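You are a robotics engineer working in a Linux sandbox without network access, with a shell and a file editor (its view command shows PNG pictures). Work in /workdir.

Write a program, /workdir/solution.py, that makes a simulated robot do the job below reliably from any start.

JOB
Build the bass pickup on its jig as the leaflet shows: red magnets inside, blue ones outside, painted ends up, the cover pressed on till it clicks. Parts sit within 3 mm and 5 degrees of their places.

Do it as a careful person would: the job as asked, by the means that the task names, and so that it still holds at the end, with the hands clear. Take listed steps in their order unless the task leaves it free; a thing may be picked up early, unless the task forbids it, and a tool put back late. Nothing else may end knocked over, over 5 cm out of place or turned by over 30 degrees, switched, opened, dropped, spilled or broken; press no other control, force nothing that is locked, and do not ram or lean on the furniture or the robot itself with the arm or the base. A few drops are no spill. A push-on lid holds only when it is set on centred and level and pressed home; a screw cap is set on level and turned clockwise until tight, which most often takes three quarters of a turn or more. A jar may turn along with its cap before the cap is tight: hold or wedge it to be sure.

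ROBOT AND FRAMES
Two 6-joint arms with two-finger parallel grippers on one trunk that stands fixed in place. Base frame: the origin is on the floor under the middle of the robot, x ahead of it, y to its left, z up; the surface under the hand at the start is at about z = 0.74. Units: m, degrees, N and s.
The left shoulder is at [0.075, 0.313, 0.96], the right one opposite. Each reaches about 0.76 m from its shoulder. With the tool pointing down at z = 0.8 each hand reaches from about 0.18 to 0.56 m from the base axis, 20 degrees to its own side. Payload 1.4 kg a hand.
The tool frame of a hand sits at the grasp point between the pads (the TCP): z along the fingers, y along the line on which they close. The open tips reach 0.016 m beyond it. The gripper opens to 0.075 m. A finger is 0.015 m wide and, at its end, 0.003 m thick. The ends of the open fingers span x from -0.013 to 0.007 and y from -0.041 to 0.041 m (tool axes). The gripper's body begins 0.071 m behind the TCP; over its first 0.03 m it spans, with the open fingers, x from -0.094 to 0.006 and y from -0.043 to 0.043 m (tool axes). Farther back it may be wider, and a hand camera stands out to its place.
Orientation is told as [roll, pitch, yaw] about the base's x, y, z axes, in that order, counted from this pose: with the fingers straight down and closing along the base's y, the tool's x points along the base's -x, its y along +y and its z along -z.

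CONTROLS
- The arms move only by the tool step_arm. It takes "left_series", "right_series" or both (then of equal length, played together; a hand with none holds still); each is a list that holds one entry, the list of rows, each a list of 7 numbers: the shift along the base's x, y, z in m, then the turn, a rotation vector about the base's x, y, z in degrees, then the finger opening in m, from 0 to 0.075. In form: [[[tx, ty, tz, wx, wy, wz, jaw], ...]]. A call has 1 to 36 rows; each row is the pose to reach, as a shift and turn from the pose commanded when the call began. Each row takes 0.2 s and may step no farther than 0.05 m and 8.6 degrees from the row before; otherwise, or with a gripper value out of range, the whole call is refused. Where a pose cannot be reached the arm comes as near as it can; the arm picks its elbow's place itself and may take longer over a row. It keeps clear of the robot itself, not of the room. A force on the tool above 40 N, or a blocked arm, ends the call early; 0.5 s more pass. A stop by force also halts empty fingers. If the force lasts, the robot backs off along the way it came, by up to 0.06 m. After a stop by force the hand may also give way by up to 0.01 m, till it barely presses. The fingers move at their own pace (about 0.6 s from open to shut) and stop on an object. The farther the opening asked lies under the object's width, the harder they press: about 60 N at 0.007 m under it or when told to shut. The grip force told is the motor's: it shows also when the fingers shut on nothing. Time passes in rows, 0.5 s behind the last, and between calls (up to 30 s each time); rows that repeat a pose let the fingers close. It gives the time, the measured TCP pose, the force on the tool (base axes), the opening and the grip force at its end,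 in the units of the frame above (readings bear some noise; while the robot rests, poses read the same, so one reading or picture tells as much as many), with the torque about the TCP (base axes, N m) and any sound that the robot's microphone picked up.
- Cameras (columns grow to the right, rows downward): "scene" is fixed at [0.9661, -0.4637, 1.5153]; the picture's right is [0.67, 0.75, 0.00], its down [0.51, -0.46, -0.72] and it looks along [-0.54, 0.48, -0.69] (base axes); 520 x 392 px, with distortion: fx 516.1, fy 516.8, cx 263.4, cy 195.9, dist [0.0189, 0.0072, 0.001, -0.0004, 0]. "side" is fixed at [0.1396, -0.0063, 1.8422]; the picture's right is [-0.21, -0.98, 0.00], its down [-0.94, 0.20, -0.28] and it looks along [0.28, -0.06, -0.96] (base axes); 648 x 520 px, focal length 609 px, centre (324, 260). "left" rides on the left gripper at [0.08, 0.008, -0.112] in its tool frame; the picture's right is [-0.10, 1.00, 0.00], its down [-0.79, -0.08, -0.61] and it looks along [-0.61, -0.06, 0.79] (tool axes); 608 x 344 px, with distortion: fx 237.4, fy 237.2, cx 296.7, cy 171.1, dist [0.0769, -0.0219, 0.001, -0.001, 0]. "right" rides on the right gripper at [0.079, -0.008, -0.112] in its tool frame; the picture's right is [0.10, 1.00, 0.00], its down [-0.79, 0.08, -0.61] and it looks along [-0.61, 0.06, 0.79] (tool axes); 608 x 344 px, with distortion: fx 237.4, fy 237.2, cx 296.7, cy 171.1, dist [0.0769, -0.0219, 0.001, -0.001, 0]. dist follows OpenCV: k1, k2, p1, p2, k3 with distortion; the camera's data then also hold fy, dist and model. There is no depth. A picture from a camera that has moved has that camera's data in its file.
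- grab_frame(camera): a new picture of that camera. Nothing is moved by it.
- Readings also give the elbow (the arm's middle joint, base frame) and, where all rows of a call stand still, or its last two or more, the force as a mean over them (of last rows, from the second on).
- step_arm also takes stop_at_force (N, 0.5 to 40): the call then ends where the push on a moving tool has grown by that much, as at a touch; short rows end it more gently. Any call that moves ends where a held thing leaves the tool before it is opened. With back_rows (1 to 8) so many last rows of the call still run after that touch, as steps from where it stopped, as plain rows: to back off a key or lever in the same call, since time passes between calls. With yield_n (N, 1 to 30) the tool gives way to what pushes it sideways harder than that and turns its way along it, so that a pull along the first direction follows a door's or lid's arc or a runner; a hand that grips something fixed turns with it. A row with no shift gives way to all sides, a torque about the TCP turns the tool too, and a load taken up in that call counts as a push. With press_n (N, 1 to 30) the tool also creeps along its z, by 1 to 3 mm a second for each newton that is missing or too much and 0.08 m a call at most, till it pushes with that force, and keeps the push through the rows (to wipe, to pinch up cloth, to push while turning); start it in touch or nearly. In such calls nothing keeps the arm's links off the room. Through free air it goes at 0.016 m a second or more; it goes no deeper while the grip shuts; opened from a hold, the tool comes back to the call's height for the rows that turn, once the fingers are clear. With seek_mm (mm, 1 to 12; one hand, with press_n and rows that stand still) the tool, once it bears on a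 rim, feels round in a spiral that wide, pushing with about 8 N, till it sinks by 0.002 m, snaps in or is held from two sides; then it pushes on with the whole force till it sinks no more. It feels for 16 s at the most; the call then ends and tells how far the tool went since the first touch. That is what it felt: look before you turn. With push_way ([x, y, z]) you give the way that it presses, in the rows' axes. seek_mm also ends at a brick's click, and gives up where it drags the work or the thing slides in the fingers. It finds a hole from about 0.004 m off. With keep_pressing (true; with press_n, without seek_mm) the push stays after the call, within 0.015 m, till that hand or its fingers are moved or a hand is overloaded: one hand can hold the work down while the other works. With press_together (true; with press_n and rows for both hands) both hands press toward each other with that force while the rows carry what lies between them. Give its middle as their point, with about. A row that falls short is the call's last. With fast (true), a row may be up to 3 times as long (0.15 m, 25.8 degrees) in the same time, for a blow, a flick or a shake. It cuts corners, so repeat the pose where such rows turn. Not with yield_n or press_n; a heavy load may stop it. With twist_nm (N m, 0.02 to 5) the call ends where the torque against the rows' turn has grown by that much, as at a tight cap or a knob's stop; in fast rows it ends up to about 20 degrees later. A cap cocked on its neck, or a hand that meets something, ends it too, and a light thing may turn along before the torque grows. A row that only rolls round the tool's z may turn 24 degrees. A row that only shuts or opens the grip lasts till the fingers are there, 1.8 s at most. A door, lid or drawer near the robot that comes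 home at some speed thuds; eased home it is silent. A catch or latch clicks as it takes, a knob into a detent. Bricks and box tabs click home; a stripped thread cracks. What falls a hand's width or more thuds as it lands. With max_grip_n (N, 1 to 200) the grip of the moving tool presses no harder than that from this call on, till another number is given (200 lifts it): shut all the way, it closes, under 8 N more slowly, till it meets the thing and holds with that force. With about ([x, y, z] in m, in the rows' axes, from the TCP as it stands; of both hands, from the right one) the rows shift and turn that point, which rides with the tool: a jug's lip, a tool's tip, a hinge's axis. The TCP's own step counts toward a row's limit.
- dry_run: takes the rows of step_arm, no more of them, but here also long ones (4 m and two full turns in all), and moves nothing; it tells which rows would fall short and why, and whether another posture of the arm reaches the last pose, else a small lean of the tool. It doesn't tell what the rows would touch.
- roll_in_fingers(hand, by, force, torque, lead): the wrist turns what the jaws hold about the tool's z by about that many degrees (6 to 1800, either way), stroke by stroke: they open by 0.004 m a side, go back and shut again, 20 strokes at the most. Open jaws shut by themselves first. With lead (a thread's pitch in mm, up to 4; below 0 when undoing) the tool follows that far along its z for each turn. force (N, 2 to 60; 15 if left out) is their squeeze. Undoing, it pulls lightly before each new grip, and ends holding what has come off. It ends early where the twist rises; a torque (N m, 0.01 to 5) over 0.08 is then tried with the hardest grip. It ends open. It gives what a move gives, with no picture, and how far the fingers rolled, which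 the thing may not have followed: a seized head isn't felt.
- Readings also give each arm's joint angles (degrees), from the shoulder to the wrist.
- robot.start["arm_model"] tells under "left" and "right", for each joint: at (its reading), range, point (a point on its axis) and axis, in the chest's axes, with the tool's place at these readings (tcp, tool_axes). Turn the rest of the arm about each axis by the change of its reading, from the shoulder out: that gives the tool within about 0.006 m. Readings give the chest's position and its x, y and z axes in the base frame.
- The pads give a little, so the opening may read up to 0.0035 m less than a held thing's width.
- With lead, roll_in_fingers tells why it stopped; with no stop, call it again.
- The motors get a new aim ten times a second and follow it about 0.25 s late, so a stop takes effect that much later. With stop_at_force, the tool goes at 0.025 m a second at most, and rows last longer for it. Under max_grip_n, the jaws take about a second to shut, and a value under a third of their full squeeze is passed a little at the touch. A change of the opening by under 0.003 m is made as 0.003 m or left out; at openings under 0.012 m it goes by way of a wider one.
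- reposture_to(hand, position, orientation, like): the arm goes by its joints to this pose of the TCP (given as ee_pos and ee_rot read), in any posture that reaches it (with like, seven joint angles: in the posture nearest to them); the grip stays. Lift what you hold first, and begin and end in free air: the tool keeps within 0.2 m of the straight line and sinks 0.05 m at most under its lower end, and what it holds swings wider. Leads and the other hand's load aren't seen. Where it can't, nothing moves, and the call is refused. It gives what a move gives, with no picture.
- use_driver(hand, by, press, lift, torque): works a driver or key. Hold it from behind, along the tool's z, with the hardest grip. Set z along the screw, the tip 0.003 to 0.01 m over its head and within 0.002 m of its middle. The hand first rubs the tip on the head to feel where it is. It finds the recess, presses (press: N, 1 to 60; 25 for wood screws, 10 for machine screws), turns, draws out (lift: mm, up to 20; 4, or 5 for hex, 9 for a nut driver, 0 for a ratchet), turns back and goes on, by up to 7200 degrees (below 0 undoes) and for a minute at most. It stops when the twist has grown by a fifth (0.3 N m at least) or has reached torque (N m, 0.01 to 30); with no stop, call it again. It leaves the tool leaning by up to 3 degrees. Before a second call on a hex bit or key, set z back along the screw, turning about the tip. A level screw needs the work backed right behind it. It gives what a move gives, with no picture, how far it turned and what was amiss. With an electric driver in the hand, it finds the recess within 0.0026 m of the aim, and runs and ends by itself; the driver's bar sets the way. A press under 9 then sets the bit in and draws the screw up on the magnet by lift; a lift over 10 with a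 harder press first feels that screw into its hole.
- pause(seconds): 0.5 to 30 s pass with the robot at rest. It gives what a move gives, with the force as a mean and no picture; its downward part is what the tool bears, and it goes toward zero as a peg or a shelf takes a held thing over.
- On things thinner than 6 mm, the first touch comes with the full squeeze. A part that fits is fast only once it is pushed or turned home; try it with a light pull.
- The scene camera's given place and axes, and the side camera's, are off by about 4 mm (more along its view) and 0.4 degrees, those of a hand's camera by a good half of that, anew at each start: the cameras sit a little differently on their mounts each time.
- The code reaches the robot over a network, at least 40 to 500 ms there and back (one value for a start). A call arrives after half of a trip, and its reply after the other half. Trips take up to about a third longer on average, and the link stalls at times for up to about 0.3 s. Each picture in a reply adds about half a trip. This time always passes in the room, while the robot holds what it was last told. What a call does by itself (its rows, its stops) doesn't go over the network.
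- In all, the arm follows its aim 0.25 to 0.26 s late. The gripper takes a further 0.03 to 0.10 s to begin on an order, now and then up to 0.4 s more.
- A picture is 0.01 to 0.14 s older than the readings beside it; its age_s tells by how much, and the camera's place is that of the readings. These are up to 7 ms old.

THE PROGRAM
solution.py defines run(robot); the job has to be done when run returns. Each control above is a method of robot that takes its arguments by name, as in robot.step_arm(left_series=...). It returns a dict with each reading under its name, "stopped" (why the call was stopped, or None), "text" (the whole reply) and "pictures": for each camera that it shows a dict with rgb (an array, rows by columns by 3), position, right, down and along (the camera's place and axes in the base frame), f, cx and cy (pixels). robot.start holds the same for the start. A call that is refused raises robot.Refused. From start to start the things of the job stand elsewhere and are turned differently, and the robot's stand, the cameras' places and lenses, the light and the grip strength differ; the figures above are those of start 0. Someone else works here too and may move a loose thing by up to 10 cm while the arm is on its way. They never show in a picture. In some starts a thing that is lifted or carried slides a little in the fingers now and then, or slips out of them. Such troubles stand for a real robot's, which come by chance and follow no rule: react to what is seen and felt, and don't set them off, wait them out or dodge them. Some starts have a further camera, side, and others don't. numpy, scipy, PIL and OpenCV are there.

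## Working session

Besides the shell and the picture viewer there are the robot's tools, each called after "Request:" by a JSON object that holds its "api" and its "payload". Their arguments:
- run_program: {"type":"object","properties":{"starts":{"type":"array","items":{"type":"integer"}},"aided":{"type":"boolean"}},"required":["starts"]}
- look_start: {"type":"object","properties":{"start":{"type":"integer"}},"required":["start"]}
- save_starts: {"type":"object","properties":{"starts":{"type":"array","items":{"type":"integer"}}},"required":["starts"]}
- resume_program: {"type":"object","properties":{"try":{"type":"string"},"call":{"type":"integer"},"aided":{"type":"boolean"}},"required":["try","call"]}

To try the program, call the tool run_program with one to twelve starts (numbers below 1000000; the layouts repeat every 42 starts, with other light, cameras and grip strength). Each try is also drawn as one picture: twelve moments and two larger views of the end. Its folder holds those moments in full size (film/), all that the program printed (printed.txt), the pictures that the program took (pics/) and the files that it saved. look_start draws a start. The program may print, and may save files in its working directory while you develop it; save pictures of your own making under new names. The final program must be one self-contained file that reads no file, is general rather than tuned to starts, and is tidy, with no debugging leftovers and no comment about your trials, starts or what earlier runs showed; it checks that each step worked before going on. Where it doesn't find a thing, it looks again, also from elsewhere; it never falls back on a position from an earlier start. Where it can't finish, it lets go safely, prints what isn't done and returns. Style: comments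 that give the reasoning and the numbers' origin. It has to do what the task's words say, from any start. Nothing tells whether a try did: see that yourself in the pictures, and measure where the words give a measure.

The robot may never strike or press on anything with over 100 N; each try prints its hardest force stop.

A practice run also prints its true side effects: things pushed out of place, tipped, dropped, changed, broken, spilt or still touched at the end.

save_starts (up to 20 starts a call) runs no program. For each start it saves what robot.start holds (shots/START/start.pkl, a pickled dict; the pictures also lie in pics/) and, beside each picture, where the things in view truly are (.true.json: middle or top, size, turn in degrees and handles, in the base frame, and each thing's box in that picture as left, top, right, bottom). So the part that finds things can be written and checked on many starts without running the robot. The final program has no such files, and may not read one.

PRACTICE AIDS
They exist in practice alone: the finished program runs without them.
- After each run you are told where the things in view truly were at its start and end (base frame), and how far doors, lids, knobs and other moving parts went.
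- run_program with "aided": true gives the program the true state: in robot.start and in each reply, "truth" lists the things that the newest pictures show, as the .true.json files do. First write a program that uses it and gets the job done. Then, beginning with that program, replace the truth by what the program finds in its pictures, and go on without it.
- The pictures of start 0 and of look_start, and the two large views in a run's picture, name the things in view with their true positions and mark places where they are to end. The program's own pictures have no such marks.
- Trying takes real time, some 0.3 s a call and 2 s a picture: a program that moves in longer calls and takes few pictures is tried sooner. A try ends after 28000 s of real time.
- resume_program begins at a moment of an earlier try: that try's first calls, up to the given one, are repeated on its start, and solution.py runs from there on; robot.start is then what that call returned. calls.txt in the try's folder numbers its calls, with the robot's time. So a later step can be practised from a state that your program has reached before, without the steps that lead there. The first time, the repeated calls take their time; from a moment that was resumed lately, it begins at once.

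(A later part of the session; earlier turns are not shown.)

```bash
cd /workdir && cat src/2_view* src/2b*; cat devwrap.py; cat build.sh
```

```text
# ---------------------------------------------------------------- pictures

PLAN_STEP = 2.0                     # mm per cell in top views of the table
PLAN_X = np.arange(220.0, 800.0, PLAN_STEP)
PLAN_Y = np.arange(-640.0, 640.0, PLAN_STEP)
PLAN = np.stack(np.meshgrid(PLAN_X, PLAN_Y, indexing="ij"), -1)


def sample(image, pixels, smooth=cv2.INTER_LINEAR, border=cv2.BORDER_CONSTANT):
    """The image's values at pixels (... x n x 2)."""
    if pixels.size == 0:
        return np.zeros(pixels.shape[:-1] + image.shape[2:])
    grid = np.clip(pixels, -99, 9999).astype(np.float32).reshape(-1, pixels.shape[-2], 2)
    return cv2.remap(image, grid, None, smooth, borderMode=border).reshape(pixels.shape[:-1] + image.shape[2:])


class Fit:
    """Where a shape lies in a camera: pose, what the edges tell of its twist (an inverse
    covariance), the share of its edges and of its colour that were found, and the share in sight."""

    def __init__(self, pose, information=np.zeros((6, 6)), edges=0.0, colour=0.0, seen=0.0):
        self.pose, self.information = pose, information
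        self.edges, self.colour, self.seen = edges, colour, seen
        self.surprise = 0.0         # squared deviations from the expected pose, if there is one

    @property
    def good(self):
        return self.edges > 0.55 and self.colour > 0.25 and self.seen > 0.2 and self.surprise < 50

    @property
    def merit(self):
        return (self.edges + 0.3 * self.colour) * min(self.seen + 0.5, 1)


class Placed:
    """Something that has a pose in the room."""
    pose = None

    def nudge(self, twist):
        self.pose = self.pose @ from_twist(twist)


class View(Placed):
    """One picture of a hand camera. pose is the camera's best known place in the room. With
    gripper (the camera's pose on the tool, the opening) the hand's own parts are left out."""

    def __init__(self, picture, gripper=None, wood=None):
        self.image = np.asarray(picture["rgb"], np.float32)
        self.focal = np.array([picture["f"], picture.get("fy", picture["f"])])
        self.centre = np.array([picture["cx"], picture["cy"]])
        self.distortion = np.array(picture.get("dist", np.zeros(5)), float)
        self.clear = self._not_gripper(*gripper) if gripper else np.ones(self.image.shape[:2], np.float32)
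        self.tones, self.wood = self._tones(wood)
        self.held, self._likeness = [], {}      # held: the shape and pose of a part in the hand
        blurred = cv2.GaussianBlur(self.image, (0, 0), 1.3)
        across, down = (cv2.Sobel(blurred, -1, a, 1 - a) / 8 for a in (1, 0))
        self.slopes = np.dstack([(a * b).sum(2) * self.clear for a, b in ((across, across), (across, down), (down, down))])

    def project(self, points):
        """Pixels of points given in the camera's axes."""
        depth = np.maximum(points[..., 2], 1.0)
        x, y = points[..., 0] / depth, points[..., 1] / depth
        square = np.minimum(x * x + y * y, 3.0)         # the lens model folds back outside the picture
        k1, k2, p1, p2, k3 = self.distortion
        radial = 1 + square * (k1 + square * (k2 + square * k3))
        return np.stack([x * radial + 2 * p1 * x * y + p2 * (square + 2 * x * x),
                         y * radial + 2 * p2 * x * y + p1 * (square + 2 * y * y)], -1) * self.focal + self.centre

    def pixels(self, points):
        """Pixels of points given in the room."""
        return self.project((np.asarray(points) - self.pose[:3, 3]) @ self.pose[:3, :3])

    def ground(self, pixel, height):
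        """The point in the room at that height which the pixel shows."""
        ray = np.array([0.0, 0.0, 100.0])
        for _ in range(12):
            ray[:2] += 0.85 * ray[2] * (pixel - self.project(ray)) / self.focal
        ray = self.pose[:3, :3] @ ray
        return self.pose[:3, 3] + ray * (height - self.pose[2, 3]) / min(ray[2], -1e-3)

    def _not_gripper(self, mount, gap):
        solids = [np.array([(x, y, z) for x in (-95, 9) for y in (-57, 57) for z in (-61, -75)])]
        for side in (-1, 1):
            sections = [finger_section(z, gap, side) for z in FINGER[:, 0]]
            solids += [np.vstack(pair) for pair in zip(sections, sections[1:])]
        mask = np.ones(self.image.shape[:2], np.uint8)
        for solid in solids:
            outline = self.project(apply(inv(mount), solid)).round().astype(np.int32)
            cv2.fillConvexPoly(mask, cv2.convexHull(outline), 0)
        return cv2.erode(mask, np.ones((5, 5)), borderValue=0).astype(np.float32)

    def _tones(self, wood):
        """Each pixel's colour relative to the wood. The wood's hue is taken from a picture that
        is mostly table and then handed on; its brightness follows the camera's exposure."""
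        red, green, blue = np.log(cv2.GaussianBlur(self.image, (0, 0), 0.7) + 4).transpose(2, 0, 1)
        tones = np.dstack([red - green, blue - green, green])
        open_tones = tones[self.clear > 0]
        if wood is None:
            wood = np.median(open_tones[open_tones[:, 0] - open_tones[:, 1] > 0.25], 0)
        wooden = open_tones[(np.abs(open_tones - wood) < (0.07, 0.12, 0.7)).all(1)]
        if len(wooden) > 5000:
            wood = np.r_[wood[:2], np.percentile(wooden[:, 2], 65)]
        red, blue, green = (tones - wood).astype(np.float32).transpose(2, 0, 1)
        return np.dstack([red, blue, red + 0.65 * blue, green]), wood

    def likeness(self, colour):
        """How well each pixel matches a colour, from 0 to 1."""
        if colour not in self._likeness:
            low, high = np.float32(COLOURS[colour]).T
            inside = np.minimum(self.tones - low, high - self.tones) / COLOUR_SOFTNESS
            self._likeness[colour] = np.clip(0.5 + 0.5 * inside.min(2), 0, 1) * self.clear
        return self._likeness[colour]

    def shows(self, points, blockers=()):
        """Which points (camera axes) are in the picture and behind neither the gripper nor one
        of the blockers (shape, pose in the camera), each taken as a box."""
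        shown = (sample(self.clear, self.project(points)) > 0.99) & (points[:, 2] > 30)
        shown &= (points[:, :2] ** 2).sum(1) < 2.9 * points[:, 2] ** 2
        for shape, pose in blockers:
            back = inv(pose)
            rays = points @ back[:3, :3].T + 1e-9
            low, high = shape.corners(1.5)[[0, -1]] + [0.5 * UP, -0.7 * UP]
            a, b = (low - back[:3, 3]) / rays, (high - back[:3, 3]) / rays
            enter, leave = np.minimum(a, b).max(1), np.maximum(a, b).min(1)
            shown &= ~((enter < leave) & (enter < 1) & (leave > 0))
        return shown

    def outline(self, shape, pose, blockers=()):
        """The shape's edge points in sight: in its own axes, their pixels, the edge's normal in the
        picture, their weights, the share they make of all that face the camera, and the side of
        each normal that lies outside the shape."""
        local, along, face_a, face_b, wall = np.split(shape.edges[:, :15], 5, 1)
        crease, foot = shape.edges[:, 15:].T > 0
        to_eye = inv(pose)[:3, 3] - local
        sees_a, sees_b = (face_a * to_eye).sum(1) > 0, (face_b * to_eye).sum(1) > 0
        pixels = self.project(apply(pose, local))
        run = self.project(apply(pose, local + 0.1 * along)) - pixels
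        normals = run[:, ::-1] * (1, -1) / (norm(run, axis=1, keepdims=True) + 1e-9)
        # Rims less than 3.5 pixels apart blur into one edge, which lies less surely at the upper one.
        apart = np.abs(((self.project(apply(pose, local + wall)) - pixels) * normals).sum(1)) * sees_b
        merged = (apart < 3.5) & (apart > 0)
        weights = np.where(merged, 1 / (1 + (apart / 0.8) ** 2), np.where(foot, 0.3, 1.0))
        facing = ((sees_a != sees_b) | (sees_a & crease)) & ~(merged & foot)
        points = apply(pose, local)
        keep = facing & self.shows(points, blockers)
        outward = np.sign(((self.project(apply(pose, local + face_a + face_b)) - pixels) * normals).sum(1)) * (sees_a != sees_b)
        return local[keep], pixels[keep], normals[keep], weights[keep], keep.sum() / max(facing.sum(), 1), outward[keep]

    def edge_offsets(self, pixels, normals, reach):
        """How far along each normal the likeliest edge lies, and its steepness (levels per pixel)."""
        offsets = np.arange(-reach - 3, reach + 3.01, 0.5)
        sideways = np.array([-1.0, 0.0, 1.0])[:, None, None] * (normals[:, ::-1] * (1, -1))
        lines = (pixels + sideways)[:, :, None] + offsets[:, None] * normals[:, None]
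        profiles = sample(self.image, lines, cv2.INTER_CUBIC, cv2.BORDER_REPLICATE).mean(0)
        steep = 2 * norm(gaussian_filter1d(profiles, 1.4, axis=1, order=1), axis=2)[:, 5:-5]
        offsets = offsets[6:-6]
        before, here, after = steep[:, :-2], steep[:, 1:-1], steep[:, 2:]
        peaks = here * ((here >= before) & (here > after))
        best = np.arange(len(pixels)), (peaks * np.exp(-0.5 * (offsets / reach) ** 2)).argmax(1)
        bend = np.minimum(before[best] - 2 * here[best] + after[best], -1e-6)
        return offsets[best[1]] + np.clip(0.25 * (before[best] - after[best]) / bend, -0.25, 0.25), peaks[best]

    def facing(self, surface, pose, blockers):
        """Those of the points (with normals) that are in sight."""
        points, normals = np.split(surface, 2, 1)
        return points[(((inv(pose)[:3, 3] - points) * normals).sum(1) > 0) & self.shows(apply(pose, points), blockers)]

    def colour_at(self, colour, poses, points):
        if colour is None or len(points) == 0:
            return 0.5
        return sample(self.likeness(colour), self.project(apply(poses, points))).mean(-1)

    def search(self, shape, pose, covariance, blockers):
        """The pose, within the covariance, that best fits the patch of colour and the blurred
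        edges. Found by drawing many poses and narrowing in on the best of them. The colour
        pulls from afar and so leads at first; the edges are more exact and take over."""
        random = np.random.default_rng(0)
        mean, scatter, stiffness = np.zeros(6), 1.5 * covariance, inv(covariance)
        for count, lead in zip((900, 600, 500, 400, 300, 300, 250, 200, 200, 150, 150, 150), np.linspace(1, 0.2, 12)):
            middle = pose @ from_twist(mean)
            local, _, normals = self.outline(shape, middle, blockers)[:3]
            if len(local) < 8:
                break
            local, (across, down) = local[::1 + len(local) // 110], normals[::1 + len(local) // 110].T
            twists = mean + random.standard_normal((count, 6)) @ np.linalg.cholesky(scatter).T
            poses = pose @ from_twist(twists)
            slopes = sample(self.slopes, self.project(apply(poses, local)))
            steep = np.sqrt(np.abs(slopes[..., 0] * across ** 2 + 2 * slopes[..., 1] * across * down + slopes[..., 2] * down ** 2))
            inside, outside = (self.colour_at(shape.colour, poses, self.facing(surface, middle, blockers))
                               for surface in (shape.skin, shape.halo))
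            scores = (steep / (steep + 8)).mean(1) + lead * (inside - outside) - 0.004 * ((twists @ stiffness) * twists).sum(1)
            best = twists[np.argsort(-scores)[:max(count // 20, 20)]]
            mean, scatter = best.mean(0), 0.75 * np.cov(best.T) + 0.25 * scatter
        return pose @ from_twist(mean)

    def polish(self, shape, start, expected, covariance, blockers):
        """Robust least squares on the edges from the start pose, held toward the expected one.
        The outline's swell is a seventh unknown, lest it pass for nearness."""
        pose, nudges = start, np.eye(6) * [0.01, 0.01, 0.01, 1e-4, 1e-4, 1e-4]
        stiffness = block_diag(inv(covariance), shape.swell ** -2)
        for reach in (3.0, 2.0, 1.5, 1.5):
            local, pixels, normals, weights, seen, outward = self.outline(shape, pose, blockers)
            if len(local) < 8:
                return Fit(expected)
            offsets, steep = self.edge_offsets(pixels, normals, reach)
            moved = self.project(apply(pose @ from_twist(nudges), local)) - pixels
            slopes = np.c_[(moved * normals).sum(2).T / np.diag(nudges), outward]
            # Neighbouring points share their errors, so all together count as 30 of 0.25 pixel.
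            trust = weights * np.clip((steep - 3) / 9, 0, 1) * min(1, 30 / len(local)) / 0.25 ** 2
            prior, change = np.r_[to_twist(inv(expected) @ pose), 0], np.zeros(7)
            for width in reach * np.array([0.6, 0.4, 0.3, 0.25, 0.25]):
                robust = trust / (1 + ((offsets - slopes @ change) / width) ** 2)
                told = slopes.T @ (slopes * robust[:, None])
                change = np.linalg.solve(told + stiffness, slopes.T @ (robust * offsets) - stiffness @ prior)
            pose = pose @ from_twist(change[:6])
        information = told[:6, :6] - np.outer(told[6, :6], told[6, :6]) / (told + stiffness)[6, 6]
        found = (np.abs(offsets - slopes @ change) < 0.5 + 0.3 / np.sqrt(weights)) & (steep > 4)
        colour = self.colour_at(shape.colour, pose, self.facing(shape.skin, pose, blockers))
        note_swell(self, shape, change[6])
        return Fit(pose, information, np.average(found, weights=np.sqrt(weights)), colour, seen)

    def fit(self, shape, expected, covariance, blockers=()):
        """Measures a shape that is expected at a pose (camera axes) with that covariance."""
        near = self.polish(shape, expected, expected, covariance, blockers)
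        if near.seen == 0 or near.edges > 0.9:
            return near
        far = self.polish(shape, self.search(shape, expected, covariance, blockers), expected, covariance, blockers)
        return far if far.merit > near.merit else near

    def spots(self, colour):
        """The middles of lone patches of a colour that have about the size of a magnet's end."""
        likeness = self.likeness(colour)
        count, labels, boxes, middles = cv2.connectedComponentsWithStats((likeness > 0.5).astype(np.uint8))
        spots = []
        for label in range(1, count):
            if boxes[label, 4] < 6:
                continue
            rows, columns = np.nonzero(labels == label)
            middle = self.ground(middles[label], TABLE + 18)
            sight = self.pose[:3, 3] - middle
            across = np.cross(sight, self.pose[:3, 1]) / norm(np.cross(sight, self.pose[:3, 1]))
            axes = self.pixels(middle + [across, np.cross(sight, across) / norm(sight)]) - middles[label]
            extent = 4 * np.sqrt(np.linalg.eigvalsh(np.cov((np.c_[columns, rows] @ inv(axes)).T)).clip(0))
            if 8 < extent[1] < 18 and extent[0] > 2.5:
                spots.append(middles[label])
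        return np.array(spots).reshape(-1, 2)


def top_view(views, colour, height):
    """A map of the table at a height: +1 where the views show the colour, -1 where they show
    bare wood, -0.3 for other things (which may lie on top) and 0 where none of them sees."""
    total, count = np.zeros(PLAN.shape[:2], np.float32), np.zeros(PLAN.shape[:2], np.float32)
    for view in views:
        pixels = view.pixels(np.dstack([PLAN, np.full(PLAN.shape[:2], height)]))
        total += sample(1.3 * view.likeness(colour) - 0.7 * view.likeness("wood") - 0.3 * view.clear, pixels)
        count += sample(view.clear, pixels)
    return total / np.maximum(count, 1)


def patches(views, shape, height, count):
    """The level poses at that height in which the shape's top best covers its colour, with
    something else all round it, best first. Their y points away from the robot, as the boards' does."""
    length, width, thickness = shape.size
    plan = top_view(views, shape.colour, height + thickness)
    radius = int((np.hypot(length, width) / 2 + 14) / PLAN_STEP)
    x, y = np.mgrid[-radius:radius + 1, -radius:radius + 1] * PLAN_STEP
    yaws, scores = np.arange(-180, 0, 7.5) * DEG, []
    for yaw in yaws:
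        outside = np.maximum(np.abs(x * np.cos(yaw) + y * np.sin(yaw)) - length / 2,
                             np.abs(y * np.cos(yaw) - x * np.sin(yaw)) - width / 2)
        body, rim = (outside < -1) & (outside > -25), (outside > 2) & (outside < 12)
        scores.append(cv2.filter2D(plan, -1, body / body.sum(), borderType=cv2.BORDER_CONSTANT)
                      - cv2.filter2D(plan.clip(0), -1, rim / rim.sum(), borderType=cv2.BORDER_CONSTANT))
    best, turn, found = np.max(scores, 0), np.argmax(scores, 0), []
    while len(found) < count and best.max() > 0.05:
        cell = np.unravel_index(best.argmax(), best.shape)
        found.append(flat(*PLAN[cell], height, yaws[turn[cell]]))
        best[norm(PLAN - PLAN[cell], axis=2) < 0.8 * width] = 0
    return found


# ---------------------------------------------------------------- what is believed

class Belief:
    """One Kalman filter over all that is in doubt: the joints' offsets, the things' poses and
    the cameras' poses in the pictures still in use. Each such item has six numbers and a method
    nudge. Whatever is measured in a picture thus also corrects the arm that took it."""

    def __init__(self):
        self.items, self.doubt = [], np.zeros((0, 0))

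    def slots(self, item):
        return 6 * self.items.index(item) + np.arange(6)

    def rates(self, *sources):
        rates = np.zeros((6, len(self.doubt)))
        for item, block in sources:
            rates[:, self.slots(item)] = block
        return rates

    def drop(self, item):
        if item in self.items:
            self.doubt = np.delete(np.delete(self.doubt, self.slots(item), 0), self.slots(item), 1)
            self.items.remove(item)

    def add(self, item, covariance, *sources):
        """Takes in an item with a doubt of its own and that of its sources (item, rates)."""
        self.drop(item)
        rates = self.rates(*sources)
        shared = rates @ self.doubt
        self.doubt = np.block([[self.doubt, shared.T], [shared, shared @ rates.T + covariance]])
        self.items.append(item)

    def loosen(self, item, covariance):
        self.doubt[np.ix_(self.slots(item), self.slots(item))] += covariance

    def fade(self, offsets, kept):
        offsets.values = offsets.values * kept
        self.doubt[self.slots(offsets)] *= kept
        self.doubt[:, self.slots(offsets)] *= kept
        self.loosen(offsets, offsets.covariance * (1 - kept ** 2))

    def between(self, view, thing):
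        """How the thing's pose in the view depends on all items, and its covariance. To that
        comes what a fit is off by however sharp the picture, more so from afar."""
        rates = self.rates((thing, np.eye(6)), (view, -carried(view.pose, thing.pose)))
        distance = norm((view.pose - thing.pose)[:3, 3])
        return rates, rates @ self.doubt @ rates.T + spread(0.1, 0.1, 0.2, 0.3, 0.15, 0.1) * (distance / 150) ** 2

    def learn(self, view, thing, fit):
        """Takes in a fit that was held toward the expected pose with the covariance above."""
        rates, covariance = self.between(view, thing)
        gain, rest = self.doubt @ rates.T, fit.pose
        for _ in range(2):          # twice, as large turns are not quite linear
            weighed = np.linalg.solve(covariance, to_twist(inv(thing.pose) @ view.pose @ rest))
            for item, change in zip(self.items, (gain @ weighed).reshape(-1, 6)):
                item.nudge(change)
            rest = rest @ from_twist((rates @ gain - covariance) @ weighed)
        self.doubt -= gain @ fit.information @ inv(covariance @ fit.information + np.eye(6)) @ gain.T
        self.doubt = (self.doubt + self.doubt.T) / 2


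# ================================================================ development wrapper
import pickle as _pickle, time as _time, traceback as _tb, os as _os
np.set_printoptions(precision=2, suppress=True, linewidth=170, floatmode="fixed")
_STATE = {"calls": 0, "log": [], "shots": 0}
DRAW = True


def note(*items):
    out = []
    for i in items:
        if isinstance(i, np.ndarray) and i.shape == (6,) and not (items[-1] is i and items[0] == "thread"):
            i = i / [1, 1, 1, DEG, DEG, DEG]
        out.append(f"{i:.2f}" if isinstance(i, float) else str(i))
    print(f"[{_STATE['calls']}]", *out, flush=True, file=_STATE.get("out"))


def describe(r):
    T = r.tool
    return (f"{r.arm.name} c{r.cost:.1f} lean{np.arcsin(-r.grasp[0, 2] * np.sign(r.grasp[1, 1])) / DEG:.0f} x{point(r.grasp, FINGERTIP)[0]:.0f} "
            f"z{point(r.grasp, FINGERTIP)[2]:.1f} yaw{np.arctan2(-T[0, 1], T[1, 1]) / DEG:.0f}" + ("" if r.seat.entry else f" ->rest {r.seat.pose[:2, 3].round()}"))


def _pack(reply):
    reply = dict(reply)
    reply["pictures"] = {c: dict(p, rgb=cv2.imencode(".png", p["rgb"])[1]) for c, p in (reply.get("pictures") or {}).items()}
    return reply


class _Logged:
    def __init__(self, robot):
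        self.robot, self.start, self.Refused = robot, robot.start, robot.Refused
        _STATE["log"].append(("start", {}, _pack(robot.start)))

    def __getattr__(self, name):
        def call(**kw):
            reply = getattr(self.robot, name)(**kw)
            _STATE["calls"] += 1
            _STATE["log"].append((name, kw, _pack(reply)))
            if reply.get("stopped") or any(w in reply["text"] for w in ("click", "thud", "crack", "sound", "heard", "out of reach")):
                note("!!", reply.get("stopped"), "|", [l[:200] for l in reply["text"].split("\n") if not l.startswith(("left_", "right_", "chest", "t:", "stopped")) and "joints allow" not in l])
            return reply
        return call


_fit, _polish = View.fit, View.polish


def _logged_fit(self, shape, expected, covariance, blockers=()):
    fit = _fit(self, shape, expected, covariance, blockers)
    fit.swell = getattr(self, "swell", 0)
    self.__dict__.setdefault("fits", []).append((shape, fit, blockers))
    return fit


View.fit = _logged_fit


def note_swell(view, shape, swell):
    view.swell = swell


def note_fit(view, shape, fit):
    view.__dict__.setdefault("fits", []).append((shape, fit, ()))


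_look = Arm.look


def _draw(view):
    k = 2
    im = cv2.resize(np.ascontiguousarray(np.clip(view.image, 0, 255).astype(np.uint8)[..., ::-1]), None, fx=k, fy=k, interpolation=cv2.INTER_CUBIC)
    row = 0
    for shape, fit, blockers in getattr(view, "fits", [])[-12:]:
        if fit.seen > 0:
            c = (0, 255, 0) if fit.good else (0, 0, 255)
            for p in view.outline(shape, fit.pose, blockers)[1]:
                cv2.circle(im, tuple(np.round(((p + .5) * k - .5) * 16).astype(int)), 14, c, -1, cv2.LINE_AA, 4)
            row += 1
            cv2.putText(im, f"{shape.colour} e{fit.edges:.2f} c{fit.colour:.2f} s{fit.seen:.2f} z{fit.surprise:.0f}", (4, 18 * row), 0, 0.55, c, 1, cv2.LINE_AA)
    _os.makedirs("fits", exist_ok=True)
    cv2.imwrite(f"fits/{view.call:03d}.jpg", im, [cv2.IMWRITE_JPEG_QUALITY, 88])


def _logged_look(self):
    if DRAW and _STATE.get("view") is not None:
        _draw(_STATE["view"])
    view = _look(self)
    view.call, _STATE["view"] = _STATE["calls"], view
    return view


Arm.look = _logged_look
_run = run


def run(robot):
    t0 = _time.process_time()
    _out = open("notes.txt", "w") if not _STATE.get("replay") else None
    _STATE["out"] = _out
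    try:
        _run(_Logged(robot))
    except Exception:
        print(_tb.format_exc()[-400:])
    finally:
        if DRAW and _STATE.get("view") is not None:
            _draw(_STATE["view"])
        if not _STATE.get("replay"):
            _pickle.dump(_STATE["log"], open("log.pkl", "wb"))
        print(f"cpu {_time.process_time() - t0:.0f} s, calls {_STATE['calls']}, t {_STATE['log'][-1][2].get('t')}")
#!/bin/bash
# build.sh [final]: concatenates the pieces into solution.py (with the logging wrapper unless final)
cd /workdir
if [ "$1" = final ]; then cat src/[0-9]*.py | grep -v -E '^ *note(_fit|_swell)?\(' > solution.py; else cat src/[0-9]*.py devwrap.py > solution.py; fi
python3 -m py_compile solution.py && wc -l solution.py
```

```bash
cd /workdir && sed -n 18,62p src/3_arm.py; ./build.sh; cat nt.sh; cat st.py; df -h /workdir | tail -1; du -sh runs
```

```text
    def nudge(self, change):
        self.values = self.values + change


class Arm:
    """One arm: its kinematics, its camera, and moves that allow for the joints' friction."""

    def __init__(self, robot, name, belief):
        self.robot, self.name, self.belief, self.side = robot, name, belief, 1 if name == "left" else -1
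        start = robot.start
        model, chest = start["arm_model"][name], np.eye(4)
        chest[:3, :3], chest[:3, 3] = np.transpose(start["chest axes"]), 1000 * np.array(start["chest position"])
        self.zero, self.limits = (np.array(model[key])[JOINTS] * DEG for key in ("at", "range"))
        self.points = apply(chest, 1000 * np.array(model["point"])[JOINTS])
        self.axes = np.array(model["axis"])[JOINTS] @ chest[:3, :3].T
        self.axes /= norm(self.axes, axis=1, keepdims=True)
        self.generators = np.zeros((6, 4, 4))
        self.generators[:, :3, :3] = np.cross(np.eye(3), self.axes[:, None])
        self.generators[:, :3, 3] = np.cross(self.points, self.axes)
        self.rest = chest @ rigid(1000 * np.array(model["tcp"]), turn_of(np.transpose(model["tool_axes"])))

        # The readings are off by a few mm but by up to 6 degrees at the fingertips, as the task
        # says. Fixed joint offsets of that effect explain it, but for a share that goes with posture.
        working = np.array([10, 45, 70, 65, 90, 10]) * DEG
        per_twist = inv(self.rates(self.forward(working)[0], working))
        self.bias = Offsets(per_twist @ spread(4, 4, 4, 2.2, 2.8, 3) @ per_twist.T)
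        self.sag = Offsets(np.eye(6) * (0.3 * DEG) ** 2)
        for offsets in (self.bias, self.sag):
            belief.add(offsets, offsets.covariance)
        self.snapped = False                # whether a snap has been heard
        self.take_reading(start)
        self.aim, self.last_seen = self.q.copy(), (self.q.copy(), 0.0)
        self.command, self.command_known = self.forward(self.q)[0], False
        self.lags = np.array([LAG, LAG])    # backward and forward
        self.opening, self.wood = 75.0, None
        self.load = self.hold = self.gripped = None     # the part in the hand; its pose on the tool now and at first
        self.told_mounts, self.mount, self.mount_seen = [], None, False
        self.take_picture(start["pictures"][name])

    # -- kinematics

    def forward(self, q):
        """The tool's pose at joint angles q (... x 6), and each joint's axis and a point on it."""
        pose, axes, points = np.eye(4), [], []
1917 solution.py
#!/bin/bash
# nt.sh run [from to] [all]: the notes of a run, briefly
f=runs/$1/notes.txt; a=${2:-0}; b=${3:-9999}
awk -v a=$a -v b=$b '/^\[/{n=substr($1,2)+0} n>=a&&n<=b' $f | if [ -z "$4" ]; then grep -v -E "thread |descend|^  |^\[[0-9]+\] (gap|hold|deliver|down|threaded|survey)"; else cat; fi | sed -E 's/np.float64//g; s/  +/ /g' | cut -c1-150
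"""st.py prefix [word]: per route the attempts"""
import sys,glob,re
rows=[]
for d in sorted(sum((glob.glob(f'/workdir/runs/{p}*') for p in sys.argv[1].split(',')),[])):
    cur=None
    for l in open(d+'/notes.txt'):
        m=re.match(r'\[(\d+)\] (\S+)(.*)',l)
        if not m:continue
        k,w,rest=int(m[1]),m[2],m[3]
        if w=='route':
            cur=dict(run=d.split('/')[-1].replace('start',''),k=k,name=re.sub(' (left|right).*','',rest).strip(),arm=re.search('left|right',rest)[0][0],lean=int(re.search(r'lean(-?\d+)',rest)[1]),ev='',rest='rest' in rest);rows.append(cur)
        elif cur and w in('descend','deliver','thread','threaded','slid','TROUBLE','left','down'):
            cur['ev']+={'descend':'v','deliver':' D','thread':'.','threaded':'T','slid':'s','TROUBLE':'!','left':'L','down':'_'}[w]
            if w in('left','TROUBLE'):cur=None
for r in sorted(rows,key=lambda r:r['lean']):
    if len(sys.argv)<3 or sys.argv[2] in r['name']:print(r['run'],r['k'],r['name'][:5],r['arm'],r['lean'],'R'*r['rest'],r['ev'][:90])
/dev/vda        252G  6.1G   76G   8% /
4.1G	runs
```

Request:
{"api": "run_program", "payload": {"starts": [64,73,45,104,12,13,16,17,18,19]}}

```text
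start 64: the program ran to its end; ended at 708 s after 366 calls; force stops 0; side effects: none; picture: runs/030_start64/film.png
truly, at the start (base frame, m): brass baseplate middle [0.525, 0.367, 0.762], turned 174.0 degrees; copper coil middle [0.594, -0.205, 0.758], turned -153.0 degrees; short magnet middle [0.603, -0.013, 0.752], turned 16.0 degrees; tall magnet middle [0.492, -0.208, 0.753], turned 51.0 degrees; tall magnet middle [0.48, -0.112, 0.753], turned -151.0 degrees; short magnet middle [0.478, -0.171, 0.752], turned -54.0 degrees; top plate middle [0.568, 0.313, 0.759], turned -3.0 degrees; pickup cover middle [0.508, 0.22, 0.758], turned 177.0 degrees; yellow patch lead middle [0.58, -0.409, 0.743]; yellow patch plug middle [0.56, -0.286, 0.747], turned 2.0 degrees; yellow patch plug middle [0.6, -0.286, 0.747], turned 2.0 degrees; blue patch plug middle [0.64, -0.286, 0.747], turned 2.0 degrees; blue patch lead middle [0.66, -0.409, 0.743]; red patch plug middle [0.56, 0.485, 0.747], turned -178.0 degrees
truly, at the end (base frame, m): brass baseplate middle [0.57, 0.1, 0.763], turned -90.0 degrees; copper coil middle [0.569, 0.101, 0.768], turned -90.0 degrees; short magnet middle [0.569, 0.072, 0.773], turned -29.0 degrees; tall magnet middle [0.57, 0.11, 0.774], turned 105.0 degrees; tall magnet middle [0.57, 0.09, 0.774], turned -135.0 degrees; short magnet middle [0.57, 0.13, 0.773], turned 15.0 degrees; top plate middle [0.569, 0.1, 0.777], turned -91.0 degrees; pickup cover middle [0.57, 0.1, 0.771], turned -90.0 degrees; red patch plug middle [0.56, 0.485, 0.747], turned -178.0 degrees; plate board middle [0.562, 0.316, 0.748], turned -93.0 degrees; yellow patch plug middle [0.56, -0.286, 0.747], turned 2.0 degrees; yellow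 patch lead middle [0.58, -0.409, 0.743]; red patch plug middle [0.6, 0.485, 0.747], turned -178.0 degrees; yellow patch plug middle [0.6, -0.286, 0.747], turned 2.0 degrees; red patch lead middle [0.581, 0.609, 0.743]; green patch plug middle [0.64, 0.485, 0.747], turned -178.0 degrees
truly, parts that move: middle fret slides from 0 (shut) to 2 (open) mm: 0 at the start, 0 to 0 on the way, 0 at the end
Setback: the coil slipped out of the fingers
The pickup is built and its cover has clicked.
cpu 100 s, calls 366, t 707.5

start 73: the program ran to its end; ended at 804 s after 398 calls; force stops 0; side effects: none; picture: runs/030_start73/film.png
truly, at the start (base frame, m): brass baseplate middle [0.479, 0.318, 0.756], turned -4.0 degrees; copper coil middle [0.592, -0.108, 0.759], turned -70.0 degrees; short magnet middle [0.483, -0.253, 0.752], turned -175.0 degrees; tall magnet middle [0.482, -0.218, 0.753], turned -31.0 degrees; tall magnet middle [0.479, -0.148, 0.753], turned 96.0 degrees; short magnet middle [0.54, -0.1, 0.756], turned -47.0 degrees; top plate middle [0.577, 0.262, 0.759], turned 0.0 degrees; pickup cover middle [0.577, 0.192, 0.76], turned 0.0 degrees; pickup jig middle [0.57, 0.05, 0.753], turned -90.0 degrees; plate board middle [0.57, 0.265, 0.748], turned -90.0 degrees; yellow patch plug middle [0.56, -0.336, 0.747], turned 2.0 degrees; yellow patch lead middle [0.58, -0.459, 0.743]; yellow patch plug middle [0.6, -0.336, 0.747], turned 2.0 degrees; pickup leaflet middle [0.734, 0.05, 0.883], turned -90.0 degrees
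truly, at the end (base frame, m): brass baseplate middle [0.57, 0.05, 0.763], turned 90.0 degrees; copper coil middle [0.569, 0.05, 0.768], turned -90.0 degrees; short magnet middle [0.569, 0.08, 0.773], turned -105.0 degrees; tall magnet middle [0.569, 0.041, 0.774], turned 25.0 degrees; tall magnet middle [0.569, 0.06, 0.774], turned 163.0 degrees; short magnet middle [0.569, 0.022, 0.773], turned -135.0 degrees; top plate middle [0.569, 0.05, 0.777], turned -91.0 degrees; pickup cover middle [0.57, 0.05, 0.771], turned -91.0 degrees; red patch plug middle [0.56, 0.435, 0.747], turned -178.0 degrees; yellow patch plug middle [0.56, -0.336, 0.747], turned 2.0 degrees; yellow patch lead middle [0.58, -0.459, 0.743]; plate board middle [0.57, 0.265, 0.748], turned -90.0 degrees; red patch plug middle [0.6, 0.435, 0.747], turned -178.0 degrees; yellow patch plug middle [0.6, -0.336, 0.747], turned 2.0 degrees; red patch lead middle [0.581, 0.559, 0.743]; green patch plug middle [0.64, 0.435, 0.747], turned -178.0 degrees
truly, parts that move: middle fret slides from 0 (shut) to 2 (open) mm: 0 at the start, 0 to 0 on the way, 0 at the end
The pickup is built and its cover has clicked.
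cpu 109 s, calls 398, t 803.7

start 45: the program ran to its end; ended at 794 s after 407 calls; force stops 0; side effects: none; picture: runs/030_start45/film.png
truly, at the start (base frame, m): brass baseplate middle [0.573, 0.288, 0.764], turned 25.0 degrees; copper coil middle [0.547, -0.307, 0.757], turned -23.0 degrees; short magnet middle [0.54, -0.193, 0.756], turned -90.0 degrees; tall magnet middle [0.476, -0.125, 0.753], turned 99.0 degrees; tall magnet middle [0.515, -0.122, 0.753], turned 28.0 degrees; short magnet middle [0.475, -0.22, 0.752], turned -173.0 degrees; top plate middle [0.566, 0.198, 0.759], turned 3.0 degrees; pickup cover middle [0.521, 0.141, 0.76], turned -4.0 degrees; red patch plug middle [0.56, 0.385, 0.747], turned -178.0 degrees; yellow patch plug middle [0.56, -0.386, 0.747], turned 2.0 degrees; red patch lead middle [0.581, 0.509, 0.743]; yellow patch lead middle [0.58, -0.509, 0.743]; yellow patch plug middle [0.6, -0.386, 0.747], turned 2.0 degrees; red patch plug middle [0.6, 0.385, 0.747], turned -178.0 degrees; blue patch plug middle [0.64, -0.386, 0.747], turned 2.0 degrees; green patch plug middle [0.64, 0.385, 0.747], turned -178.0 degrees
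truly, at the end (base frame, m): brass baseplate middle [0.57, -0.001, 0.763], turned -90.0 degrees; copper coil middle [0.569, -0.001, 0.768], turned 90.0 degrees; short magnet middle [0.569, 0.028, 0.773], turned 44.0 degrees; tall magnet middle [0.569, 0.009, 0.774], turned -7.0 degrees; tall magnet middle [0.569, -0.011, 0.774], turned 177.0 degrees; short magnet middle [0.569, -0.03, 0.773], turned -17.0 degrees; top plate middle [0.569, -0.001, 0.777], turned -90.0 degrees; pickup cover middle [0.57, -0.001, 0.771], turned -90.0 degrees; red patch plug middle [0.56, 0.385, 0.747], turned -178.0 degrees; yellow patch plug middle [0.56, -0.386, 0.747], turned 2.0 degrees; red patch plug middle [0.6, 0.385, 0.747], turned -178.0 degrees; red patch lead middle [0.581, 0.509, 0.743]; yellow patch lead middle [0.58, -0.509, 0.743]; yellow patch plug middle [0.6, -0.386, 0.747], turned 2.0 degrees; plate board middle [0.56, 0.201, 0.748], turned -87.0 degrees; magnet board middle [0.57, -0.215, 0.746], turned -90.0 degrees
truly, parts that move: middle fret slides from 0 (shut) to 2 (open) mm: 0 at the start, 0 to 0 on the way, 0 at the end
Setback: the blue magnet is not where it was
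The pickup is built and its cover has clicked.
cpu 112 s, calls 407, t 793.7

start 104: the program ran to its end; ended at 778 s after 385 calls; force stops 0; side effects: none; picture: runs/030_start104/film.png
truly, at the start (base frame, m): brass baseplate middle [0.488, 0.351, 0.757], turned -163.0 degrees; copper coil middle [0.534, -0.182, 0.759], turned 174.0 degrees; short magnet middle [0.546, -0.143, 0.756], turned -90.0 degrees; tall magnet middle [0.497, -0.061, 0.753], turned -127.0 degrees; tall magnet middle [0.49, -0.127, 0.753], turned -57.0 degrees; short magnet middle [0.546, -0.231, 0.756], turned -90.0 degrees; top plate middle [0.577, 0.262, 0.759], turned 0.0 degrees; pickup cover middle [0.577, 0.192, 0.76], turned 0.0 degrees; yellow patch plug middle [0.56, -0.336, 0.747], turned 2.0 degrees; plate board middle [0.57, 0.265, 0.748], turned -90.0 degrees; yellow patch lead middle [0.58, -0.459, 0.743]; yellow patch plug middle [0.6, -0.336, 0.747], turned 2.0 degrees; pickup jig middle [0.57, 0.05, 0.753], turned -90.0 degrees; red patch plug middle [0.56, 0.435, 0.747], turned -178.0 degrees; blue patch plug middle [0.64, -0.336, 0.747], turned 2.0 degrees; red patch plug middle [0.6, 0.435, 0.747], turned -178.0 degrees
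truly, at the end (base frame, m): brass baseplate middle [0.57, 0.05, 0.763], turned -90.0 degrees; copper coil middle [0.569, 0.051, 0.768], turned -89.0 degrees; short magnet middle [0.569, 0.08, 0.773], turned -165.0 degrees; tall magnet middle [0.569, 0.06, 0.774], turned -105.0 degrees; tall magnet middle [0.569, 0.041, 0.774], turned -76.0 degrees; short magnet middle [0.569, 0.021, 0.773], turned -60.0 degrees; top plate middle [0.569, 0.05, 0.777], turned -88.0 degrees; pickup cover middle [0.57, 0.05, 0.771], turned -88.0 degrees; yellow patch plug middle [0.56, -0.336, 0.747], turned 2.0 degrees; red patch plug middle [0.56, 0.435, 0.747], turned -178.0 degrees; yellow patch lead middle [0.58, -0.459, 0.743]; yellow patch plug middle [0.6, -0.336, 0.747], turned 2.0 degrees; plate board middle [0.569, 0.267, 0.748], turned -90.0 degrees; red patch plug middle [0.6, 0.435, 0.747], turned -178.0 degrees; red patch lead middle [0.581, 0.559, 0.743]; blue patch plug middle [0.64, -0.336, 0.747], turned 2.0 degrees
The pickup is built and its cover has clicked.
cpu 96 s, calls 385, t 777.9

start 12: the program ran to its end; ended at 566 s after 273 calls; force stops 0; side effects: none; picture: runs/030_start12/film.png
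truly, at the start (base frame, m): brass baseplate middle [0.521, 0.382, 0.76], turned 155.0 degrees; copper coil middle [0.505, -0.115, 0.759], turned -90.0 degrees; short magnet middle [0.378, -0.205, 0.752], turned -126.0 degrees; tall magnet middle [0.378, -0.014, 0.753], turned 141.0 degrees; tall magnet middle [0.521, -0.208, 0.753], turned 63.0 degrees; short magnet middle [0.396, -0.12, 0.752], turned 126.0 degrees; top plate middle [0.467, 0.303, 0.759], turned 3.0 degrees; pickup cover middle [0.45, 0.233, 0.76], turned 7.0 degrees; pickup jig middle [0.47, 0.1, 0.753], turned -90.0 degrees; plate board middle [0.46, 0.306, 0.748], turned -87.0 degrees; yellow patch lead middle [0.48, -0.409, 0.743]; yellow patch plug middle [0.46, -0.285, 0.747], turned 2.0 degrees; pickup leaflet middle [0.634, 0.1, 0.883], turned -90.0 degrees; yellow patch plug middle [0.5, -0.285, 0.747], turned 2.0 degrees; blue patch lead middle [0.56, -0.409, 0.743]; blue patch plug middle [0.54, -0.285, 0.747], turned 2.0 degrees
truly, at the end (base frame, m): brass baseplate middle [0.47, 0.1, 0.763], turned 90.0 degrees; copper coil middle [0.47, 0.099, 0.768], turned -90.0 degrees; short magnet middle [0.469, 0.128, 0.773], turned -66.0 degrees; tall magnet middle [0.47, 0.09, 0.774], turned 4.0 degrees; tall magnet middle [0.469, 0.109, 0.774], turned 136.0 degrees; short magnet middle [0.469, 0.07, 0.773], turned 180.0 degrees; top plate middle [0.469, 0.099, 0.777], turned -90.0 degrees; pickup cover middle [0.47, 0.1, 0.771], turned -90.0 degrees; red patch plug middle [0.46, 0.485, 0.747], turned -178.0 degrees; yellow patch lead middle [0.48, -0.409, 0.743]; plate board middle [0.46, 0.306, 0.748], turned -87.0 degrees; yellow patch plug middle [0.46, -0.285, 0.747], turned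 2.0 degrees; red patch plug middle [0.5, 0.485, 0.747], turned -178.0 degrees; yellow patch plug middle [0.5, -0.285, 0.747], turned 2.0 degrees; green patch plug middle [0.54, 0.485, 0.747], turned -178.0 degrees; blue patch plug middle [0.54, -0.285, 0.747], turned 2.0 degrees
truly, parts that move: middle fret slides from 0 (shut) to 2 (open) mm: 0 at the start, 0 to 0 on the way, 0 at the end
The pickup is built and its cover has clicked.
cpu 58 s, calls 273, t 566.2

start 13: the program ran to its end; ended at 463 s after 193 calls; force stops 0; side effects: none; picture: runs/030_start13/film.png
truly, at the start (base frame, m): brass baseplate middle [0.399, 0.381, 0.758], turned -22.0 degrees; copper coil middle [0.399, -0.114, 0.758], turned -150.0 degrees; short magnet middle [0.438, -0.01, 0.752], turned -124.0 degrees; tall magnet middle [0.485, -0.016, 0.753], turned -92.0 degrees; tall magnet middle [0.466, -0.209, 0.753], turned -82.0 degrees; short magnet middle [0.44, -0.181, 0.756], turned -90.0 degrees; top plate middle [0.477, 0.312, 0.759], turned 0.0 degrees; pickup cover middle [0.383, 0.25, 0.756], turned 93.0 degrees; yellow patch lead middle [0.48, -0.409, 0.743]; yellow patch plug middle [0.46, -0.286, 0.747], turned 2.0 degrees; plate board middle [0.47, 0.315, 0.748], turned -90.0 degrees; yellow patch plug middle [0.5, -0.286, 0.747], turned 2.0 degrees; blue patch lead middle [0.56, -0.409, 0.743]; blue patch plug middle [0.54, -0.286, 0.747], turned 2.0 degrees; pickup jig middle [0.47, 0.1, 0.753], turned -90.0 degrees; red patch plug middle [0.46, 0.485, 0.747], turned -178.0 degrees
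truly, at the end (base frame, m): brass baseplate middle [0.47, 0.1, 0.763], turned -90.0 degrees; copper coil middle [0.399, -0.114, 0.758], turned -150.0 degrees; short magnet middle [0.438, -0.01, 0.752], turned -124.0 degrees; tall magnet middle [0.485, -0.016, 0.753], turned -92.0 degrees; tall magnet middle [0.466, -0.209, 0.753], turned -82.0 degrees; short magnet middle [0.44, -0.181, 0.756], turned -90.0 degrees; top plate middle [0.477, 0.312, 0.759], turned 0.0 degrees; pickup cover middle [0.383, 0.25, 0.756], turned 93.0 degrees; red patch plug middle [0.46, 0.485, 0.747], turned -178.0 degrees; plate board middle [0.47, 0.315, 0.748], turned -90.0 degrees; yellow patch lead middle [0.48, -0.409, 0.743]; yellow patch plug middle [0.46, -0.286, 0.747], turned 2.0 degrees; red patch plug middle [0.5, 0.485, 0.747], turned -178.0 degrees; yellow patch plug middle [0.5, -0.286, 0.747], turned 2.0 degrees; green patch plug middle [0.54, 0.485, 0.747], turned -178.0 degrees; red patch lead middle [0.481, 0.609, 0.743]
truly, parts that move: middle fret slides from 0 (shut) to 2 (open) mm: 0 at the start, 0 to 0 on the way, 0 at the end
Setback: the coil is not where it was
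Setback: the coil is not where it was
Setback: the coil is not where it was
Setback: the coil is not where it was
Setback: the coil is not where it was
Setback: the coil is not where it was
Setback: the coil is not where it was
Not done: coil, magnets, top plate, cover
cpu 103 s, calls 193, t 462.7

start 16: the program ran to its end; ended at 539 s after 293 calls; force stops 0; side effects: none; picture: runs/030_start16/film.png
truly, at the start (base frame, m): brass baseplate middle [0.414, 0.345, 0.762], turned 176.0 degrees; copper coil middle [0.505, -0.165, 0.759], turned -90.0 degrees; short magnet middle [0.51, -0.066, 0.752], turned -34.0 degrees; tall magnet middle [0.394, -0.245, 0.753], turned 160.0 degrees; tall magnet middle [0.44, -0.187, 0.758], turned -90.0 degrees; short magnet middle [0.378, -0.193, 0.752], turned 150.0 degrees; top plate middle [0.451, 0.263, 0.759], turned -5.0 degrees; pickup cover middle [0.445, 0.193, 0.76], turned -5.0 degrees; plate board middle [0.445, 0.266, 0.748], turned -95.0 degrees; pickup jig middle [0.47, 0.05, 0.753], turned -90.0 degrees; magnet board middle [0.47, -0.165, 0.746], turned -90.0 degrees; red patch plug middle [0.46, 0.435, 0.747], turned -178.0 degrees; pickup leaflet middle [0.634, 0.05, 0.883], turned -90.0 degrees; red patch plug middle [0.5, 0.435, 0.747], turned -178.0 degrees; green patch plug middle [0.54, 0.435, 0.747], turned -178.0 degrees; green patch plug middle [0.58, 0.435, 0.747], turned -178.0 degrees
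truly, at the end (base frame, m): brass baseplate middle [0.47, 0.049, 0.763], turned 90.0 degrees; copper coil middle [0.47, 0.049, 0.768], turned -90.0 degrees; short magnet middle [0.47, 0.019, 0.773], turned -6.0 degrees; tall magnet middle [0.469, 0.059, 0.774], turned 86.0 degrees; tall magnet middle [0.47, 0.039, 0.774], turned 59.0 degrees; short magnet middle [0.469, 0.078, 0.773], turned 165.0 degrees; top plate middle [0.469, 0.049, 0.777], turned -90.0 degrees; pickup cover middle [0.47, 0.049, 0.771], turned -90.0 degrees; yellow patch plug middle [0.46, -0.336, 0.747], turned 2.0 degrees; red patch plug middle [0.46, 0.435, 0.747], turned -178.0 degrees; yellow patch lead middle [0.48, -0.459, 0.743]; yellow patch plug middle [0.5, -0.336, 0.747], turned 2.0 degrees; plate board middle [0.446, 0.263, 0.748], turned -95.0 degrees; red patch plug middle [0.5, 0.435, 0.747], turned -178.0 degrees; blue patch plug middle [0.54, -0.336, 0.747], turned 2.0 degrees; red patch lead middle [0.481, 0.559, 0.743]
truly, parts that move: middle fret slides from 0 (shut) to 2 (open) mm: 0 at the start, 0 to 0 on the way, 0 at the end
The pickup is built and its cover has clicked.
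cpu 70 s, calls 293, t 539.0

start 17: the program ran to its end; ended at 541 s after 276 calls; force stops 0; side effects: none; picture: runs/030_start17/film.png
truly, at the start (base frame, m): brass baseplate middle [0.383, 0.212, 0.759], turned 8.0 degrees; copper coil middle [0.384, -0.348, 0.756], turned 171.0 degrees; short magnet middle [0.505, -0.169, 0.752], turned 52.0 degrees; tall magnet middle [0.383, -0.274, 0.753], turned 68.0 degrees; tall magnet middle [0.39, -0.31, 0.753], turned 12.0 degrees; short magnet middle [0.391, -0.23, 0.752], turned -101.0 degrees; top plate middle [0.46, 0.153, 0.759], turned 4.0 degrees; pickup cover middle [0.465, 0.083, 0.76], turned 4.0 degrees; plate board middle [0.453, 0.155, 0.748], turned -86.0 degrees; pickup jig middle [0.47, -0.05, 0.753], turned -90.0 degrees; magnet board middle [0.47, -0.265, 0.746], turned -90.0 degrees; pickup leaflet middle [0.631, -0.033, 0.883], turned -90.0 degrees; red patch plug middle [0.46, 0.335, 0.747], turned -178.0 degrees; red patch plug middle [0.5, 0.335, 0.747], turned -178.0 degrees; green patch plug middle [0.54, 0.335, 0.747], turned -178.0 degrees; yellow patch plug middle [0.46, -0.436, 0.747], turned 2.0 degrees
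truly, at the end (base frame, m): brass baseplate middle [0.469, -0.05, 0.763], turned -90.0 degrees; copper coil middle [0.469, -0.05, 0.768], turned -90.0 degrees; short magnet middle [0.47, -0.079, 0.773], turned 75.0 degrees; tall magnet middle [0.47, -0.04, 0.774], turned -7.0 degrees; tall magnet middle [0.47, -0.059, 0.774], turned 103.0 degrees; short magnet middle [0.47, -0.021, 0.773], turned -171.0 degrees; top plate middle [0.469, -0.05, 0.777], turned -89.0 degrees; pickup cover middle [0.469, -0.05, 0.771], turned -89.0 degrees; red patch plug middle [0.46, 0.335, 0.747], turned -178.0 degrees; yellow patch plug middle [0.46, -0.436, 0.747], turned 2.0 degrees; red patch lead middle [0.481, 0.459, 0.743]; red patch plug middle [0.5, 0.335, 0.747], turned -178.0 degrees; yellow patch plug middle [0.5, -0.436, 0.747], turned 2.0 degrees; magnet board middle [0.47, -0.265, 0.746], turned -90.0 degrees; green patch plug middle [0.54, 0.335, 0.747], turned -178.0 degrees; yellow patch lead middle [0.48, -0.559, 0.743]
truly, parts that move: middle fret slides from 0 (shut) to 2 (open) mm: 0 at the start, 0 to 0 on the way, 0 at the end
The pickup is built and its cover has clicked.
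cpu 71 s, calls 276, t 541.4

start 18: the program ran to its end; ended at 740 s after 342 calls; force stops 0; side effects: none; picture: runs/030_start18/film.png
truly, at the start (base frame, m): brass baseplate middle [0.583, 0.208, 0.76], turned -171.0 degrees; copper coil middle [0.48, -0.236, 0.759], turned -14.0 degrees; short magnet middle [0.443, -0.293, 0.752], turned 56.0 degrees; tall magnet middle [0.525, -0.169, 0.753], turned -176.0 degrees; tall magnet middle [0.428, -0.328, 0.753], turned 10.0 degrees; short magnet middle [0.49, -0.331, 0.756], turned -90.0 degrees; top plate middle [0.527, 0.162, 0.759], turned 0.0 degrees; pickup cover middle [0.426, 0.246, 0.75], turned -90.0 degrees; red patch plug middle [0.51, 0.335, 0.747], turned -178.0 degrees; red patch lead middle [0.531, 0.459, 0.743]; yellow patch plug middle [0.51, -0.436, 0.747], turned 2.0 degrees; red patch plug middle [0.55, 0.335, 0.747], turned -178.0 degrees; yellow patch lead middle [0.53, -0.559, 0.743]; yellow patch plug middle [0.55, -0.436, 0.747], turned 2.0 degrees; green patch plug middle [0.59, 0.335, 0.747], turned -178.0 degrees; green patch lead middle [0.61, 0.459, 0.743]
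truly, at the end (base frame, m): brass baseplate middle [0.52, -0.051, 0.763], turned 90.0 degrees; copper coil middle [0.52, -0.051, 0.768], turned 90.0 degrees; short magnet middle [0.519, -0.079, 0.773], turned -165.0 degrees; tall magnet middle [0.52, -0.06, 0.774], turned 7.0 degrees; tall magnet middle [0.52, -0.041, 0.774], turned 100.0 degrees; short magnet middle [0.52, -0.021, 0.773], turned -15.0 degrees; top plate middle [0.52, -0.051, 0.777], turned -90.0 degrees; pickup cover middle [0.52, -0.051, 0.771], turned -90.0 degrees; red patch plug middle [0.51, 0.335, 0.747], turned -178.0 degrees; yellow patch plug middle [0.51, -0.436, 0.747], turned 2.0 degrees; red patch lead middle [0.531, 0.459, 0.743]; red patch plug middle [0.55, 0.335, 0.747], turned -178.0 degrees; yellow patch plug middle [0.55, -0.436, 0.747], turned 2.0 degrees; magnet board middle [0.52, -0.265, 0.746], turned -90.0 degrees; yellow patch lead middle [0.53, -0.559, 0.743]; green patch plug middle [0.59, 0.335, 0.747], turned -178.0 degrees
truly, parts that move: middle fret slides from 0 (shut) to 2 (open) mm: 0 at the start, 0 to 0 on the way, 0 at the end
The pickup is built and its cover has clicked.
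cpu 78 s, calls 342, t 739.5

start 19: the program ran to its end; ended at 601 s after 291 calls; force stops 0; side effects: none; picture: runs/030_start19/film.png
truly, at the start (base frame, m): brass baseplate middle [0.463, 0.3, 0.76], turned -177.0 degrees; copper coil middle [0.555, -0.215, 0.759], turned -90.0 degrees; short magnet middle [0.427, -0.128, 0.752], turned 114.0 degrees; tall magnet middle [0.46, -0.123, 0.753], turned 90.0 degrees; tall magnet middle [0.505, -0.121, 0.753], turned 164.0 degrees; short magnet middle [0.564, -0.309, 0.752], turned -114.0 degrees; top plate middle [0.527, 0.212, 0.759], turned 0.0 degrees; pickup cover middle [0.473, 0.143, 0.76], turned 158.0 degrees; yellow patch plug middle [0.51, -0.386, 0.747], turned 2.0 degrees; yellow patch lead middle [0.53, -0.509, 0.743]; yellow patch plug middle [0.55, -0.386, 0.747], turned 2.0 degrees; red patch plug middle [0.51, 0.385, 0.747], turned -178.0 degrees; blue patch plug middle [0.59, -0.386, 0.747], turned 2.0 degrees; red patch lead middle [0.531, 0.509, 0.743]; magnet board middle [0.52, -0.215, 0.746], turned -90.0 degrees; blue patch lead middle [0.61, -0.509, 0.743]
truly, at the end (base frame, m): brass baseplate middle [0.52, 0.0, 0.763], turned 90.0 degrees; copper coil middle [0.52, 0.0, 0.768], turned -90.0 degrees; short magnet middle [0.52, -0.03, 0.773], turned -18.0 degrees; tall magnet middle [0.52, 0.01, 0.774], turned 150.0 degrees; tall magnet middle [0.52, -0.01, 0.774], turned -32.0 degrees; short magnet middle [0.52, 0.029, 0.773], turned 136.0 degrees; top plate middle [0.52, 0.0, 0.777], turned -89.0 degrees; pickup cover middle [0.52, 0.0, 0.771], turned 91.0 degrees; red patch plug middle [0.51, 0.385, 0.747], turned -178.0 degrees; yellow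 patch plug middle [0.51, -0.386, 0.747], turned 2.0 degrees; red patch plug middle [0.55, 0.385, 0.747], turned -178.0 degrees; red patch lead middle [0.531, 0.509, 0.743]; yellow patch plug middle [0.55, -0.386, 0.747], turned 2.0 degrees; yellow patch lead middle [0.53, -0.509, 0.743]; plate board middle [0.52, 0.215, 0.748], turned -90.0 degrees; green patch plug middle [0.59, 0.385, 0.747], turned -178.0 degrees
The pickup is built and its cover has clicked.
cpu 63 s, calls 291, t 600.6
```

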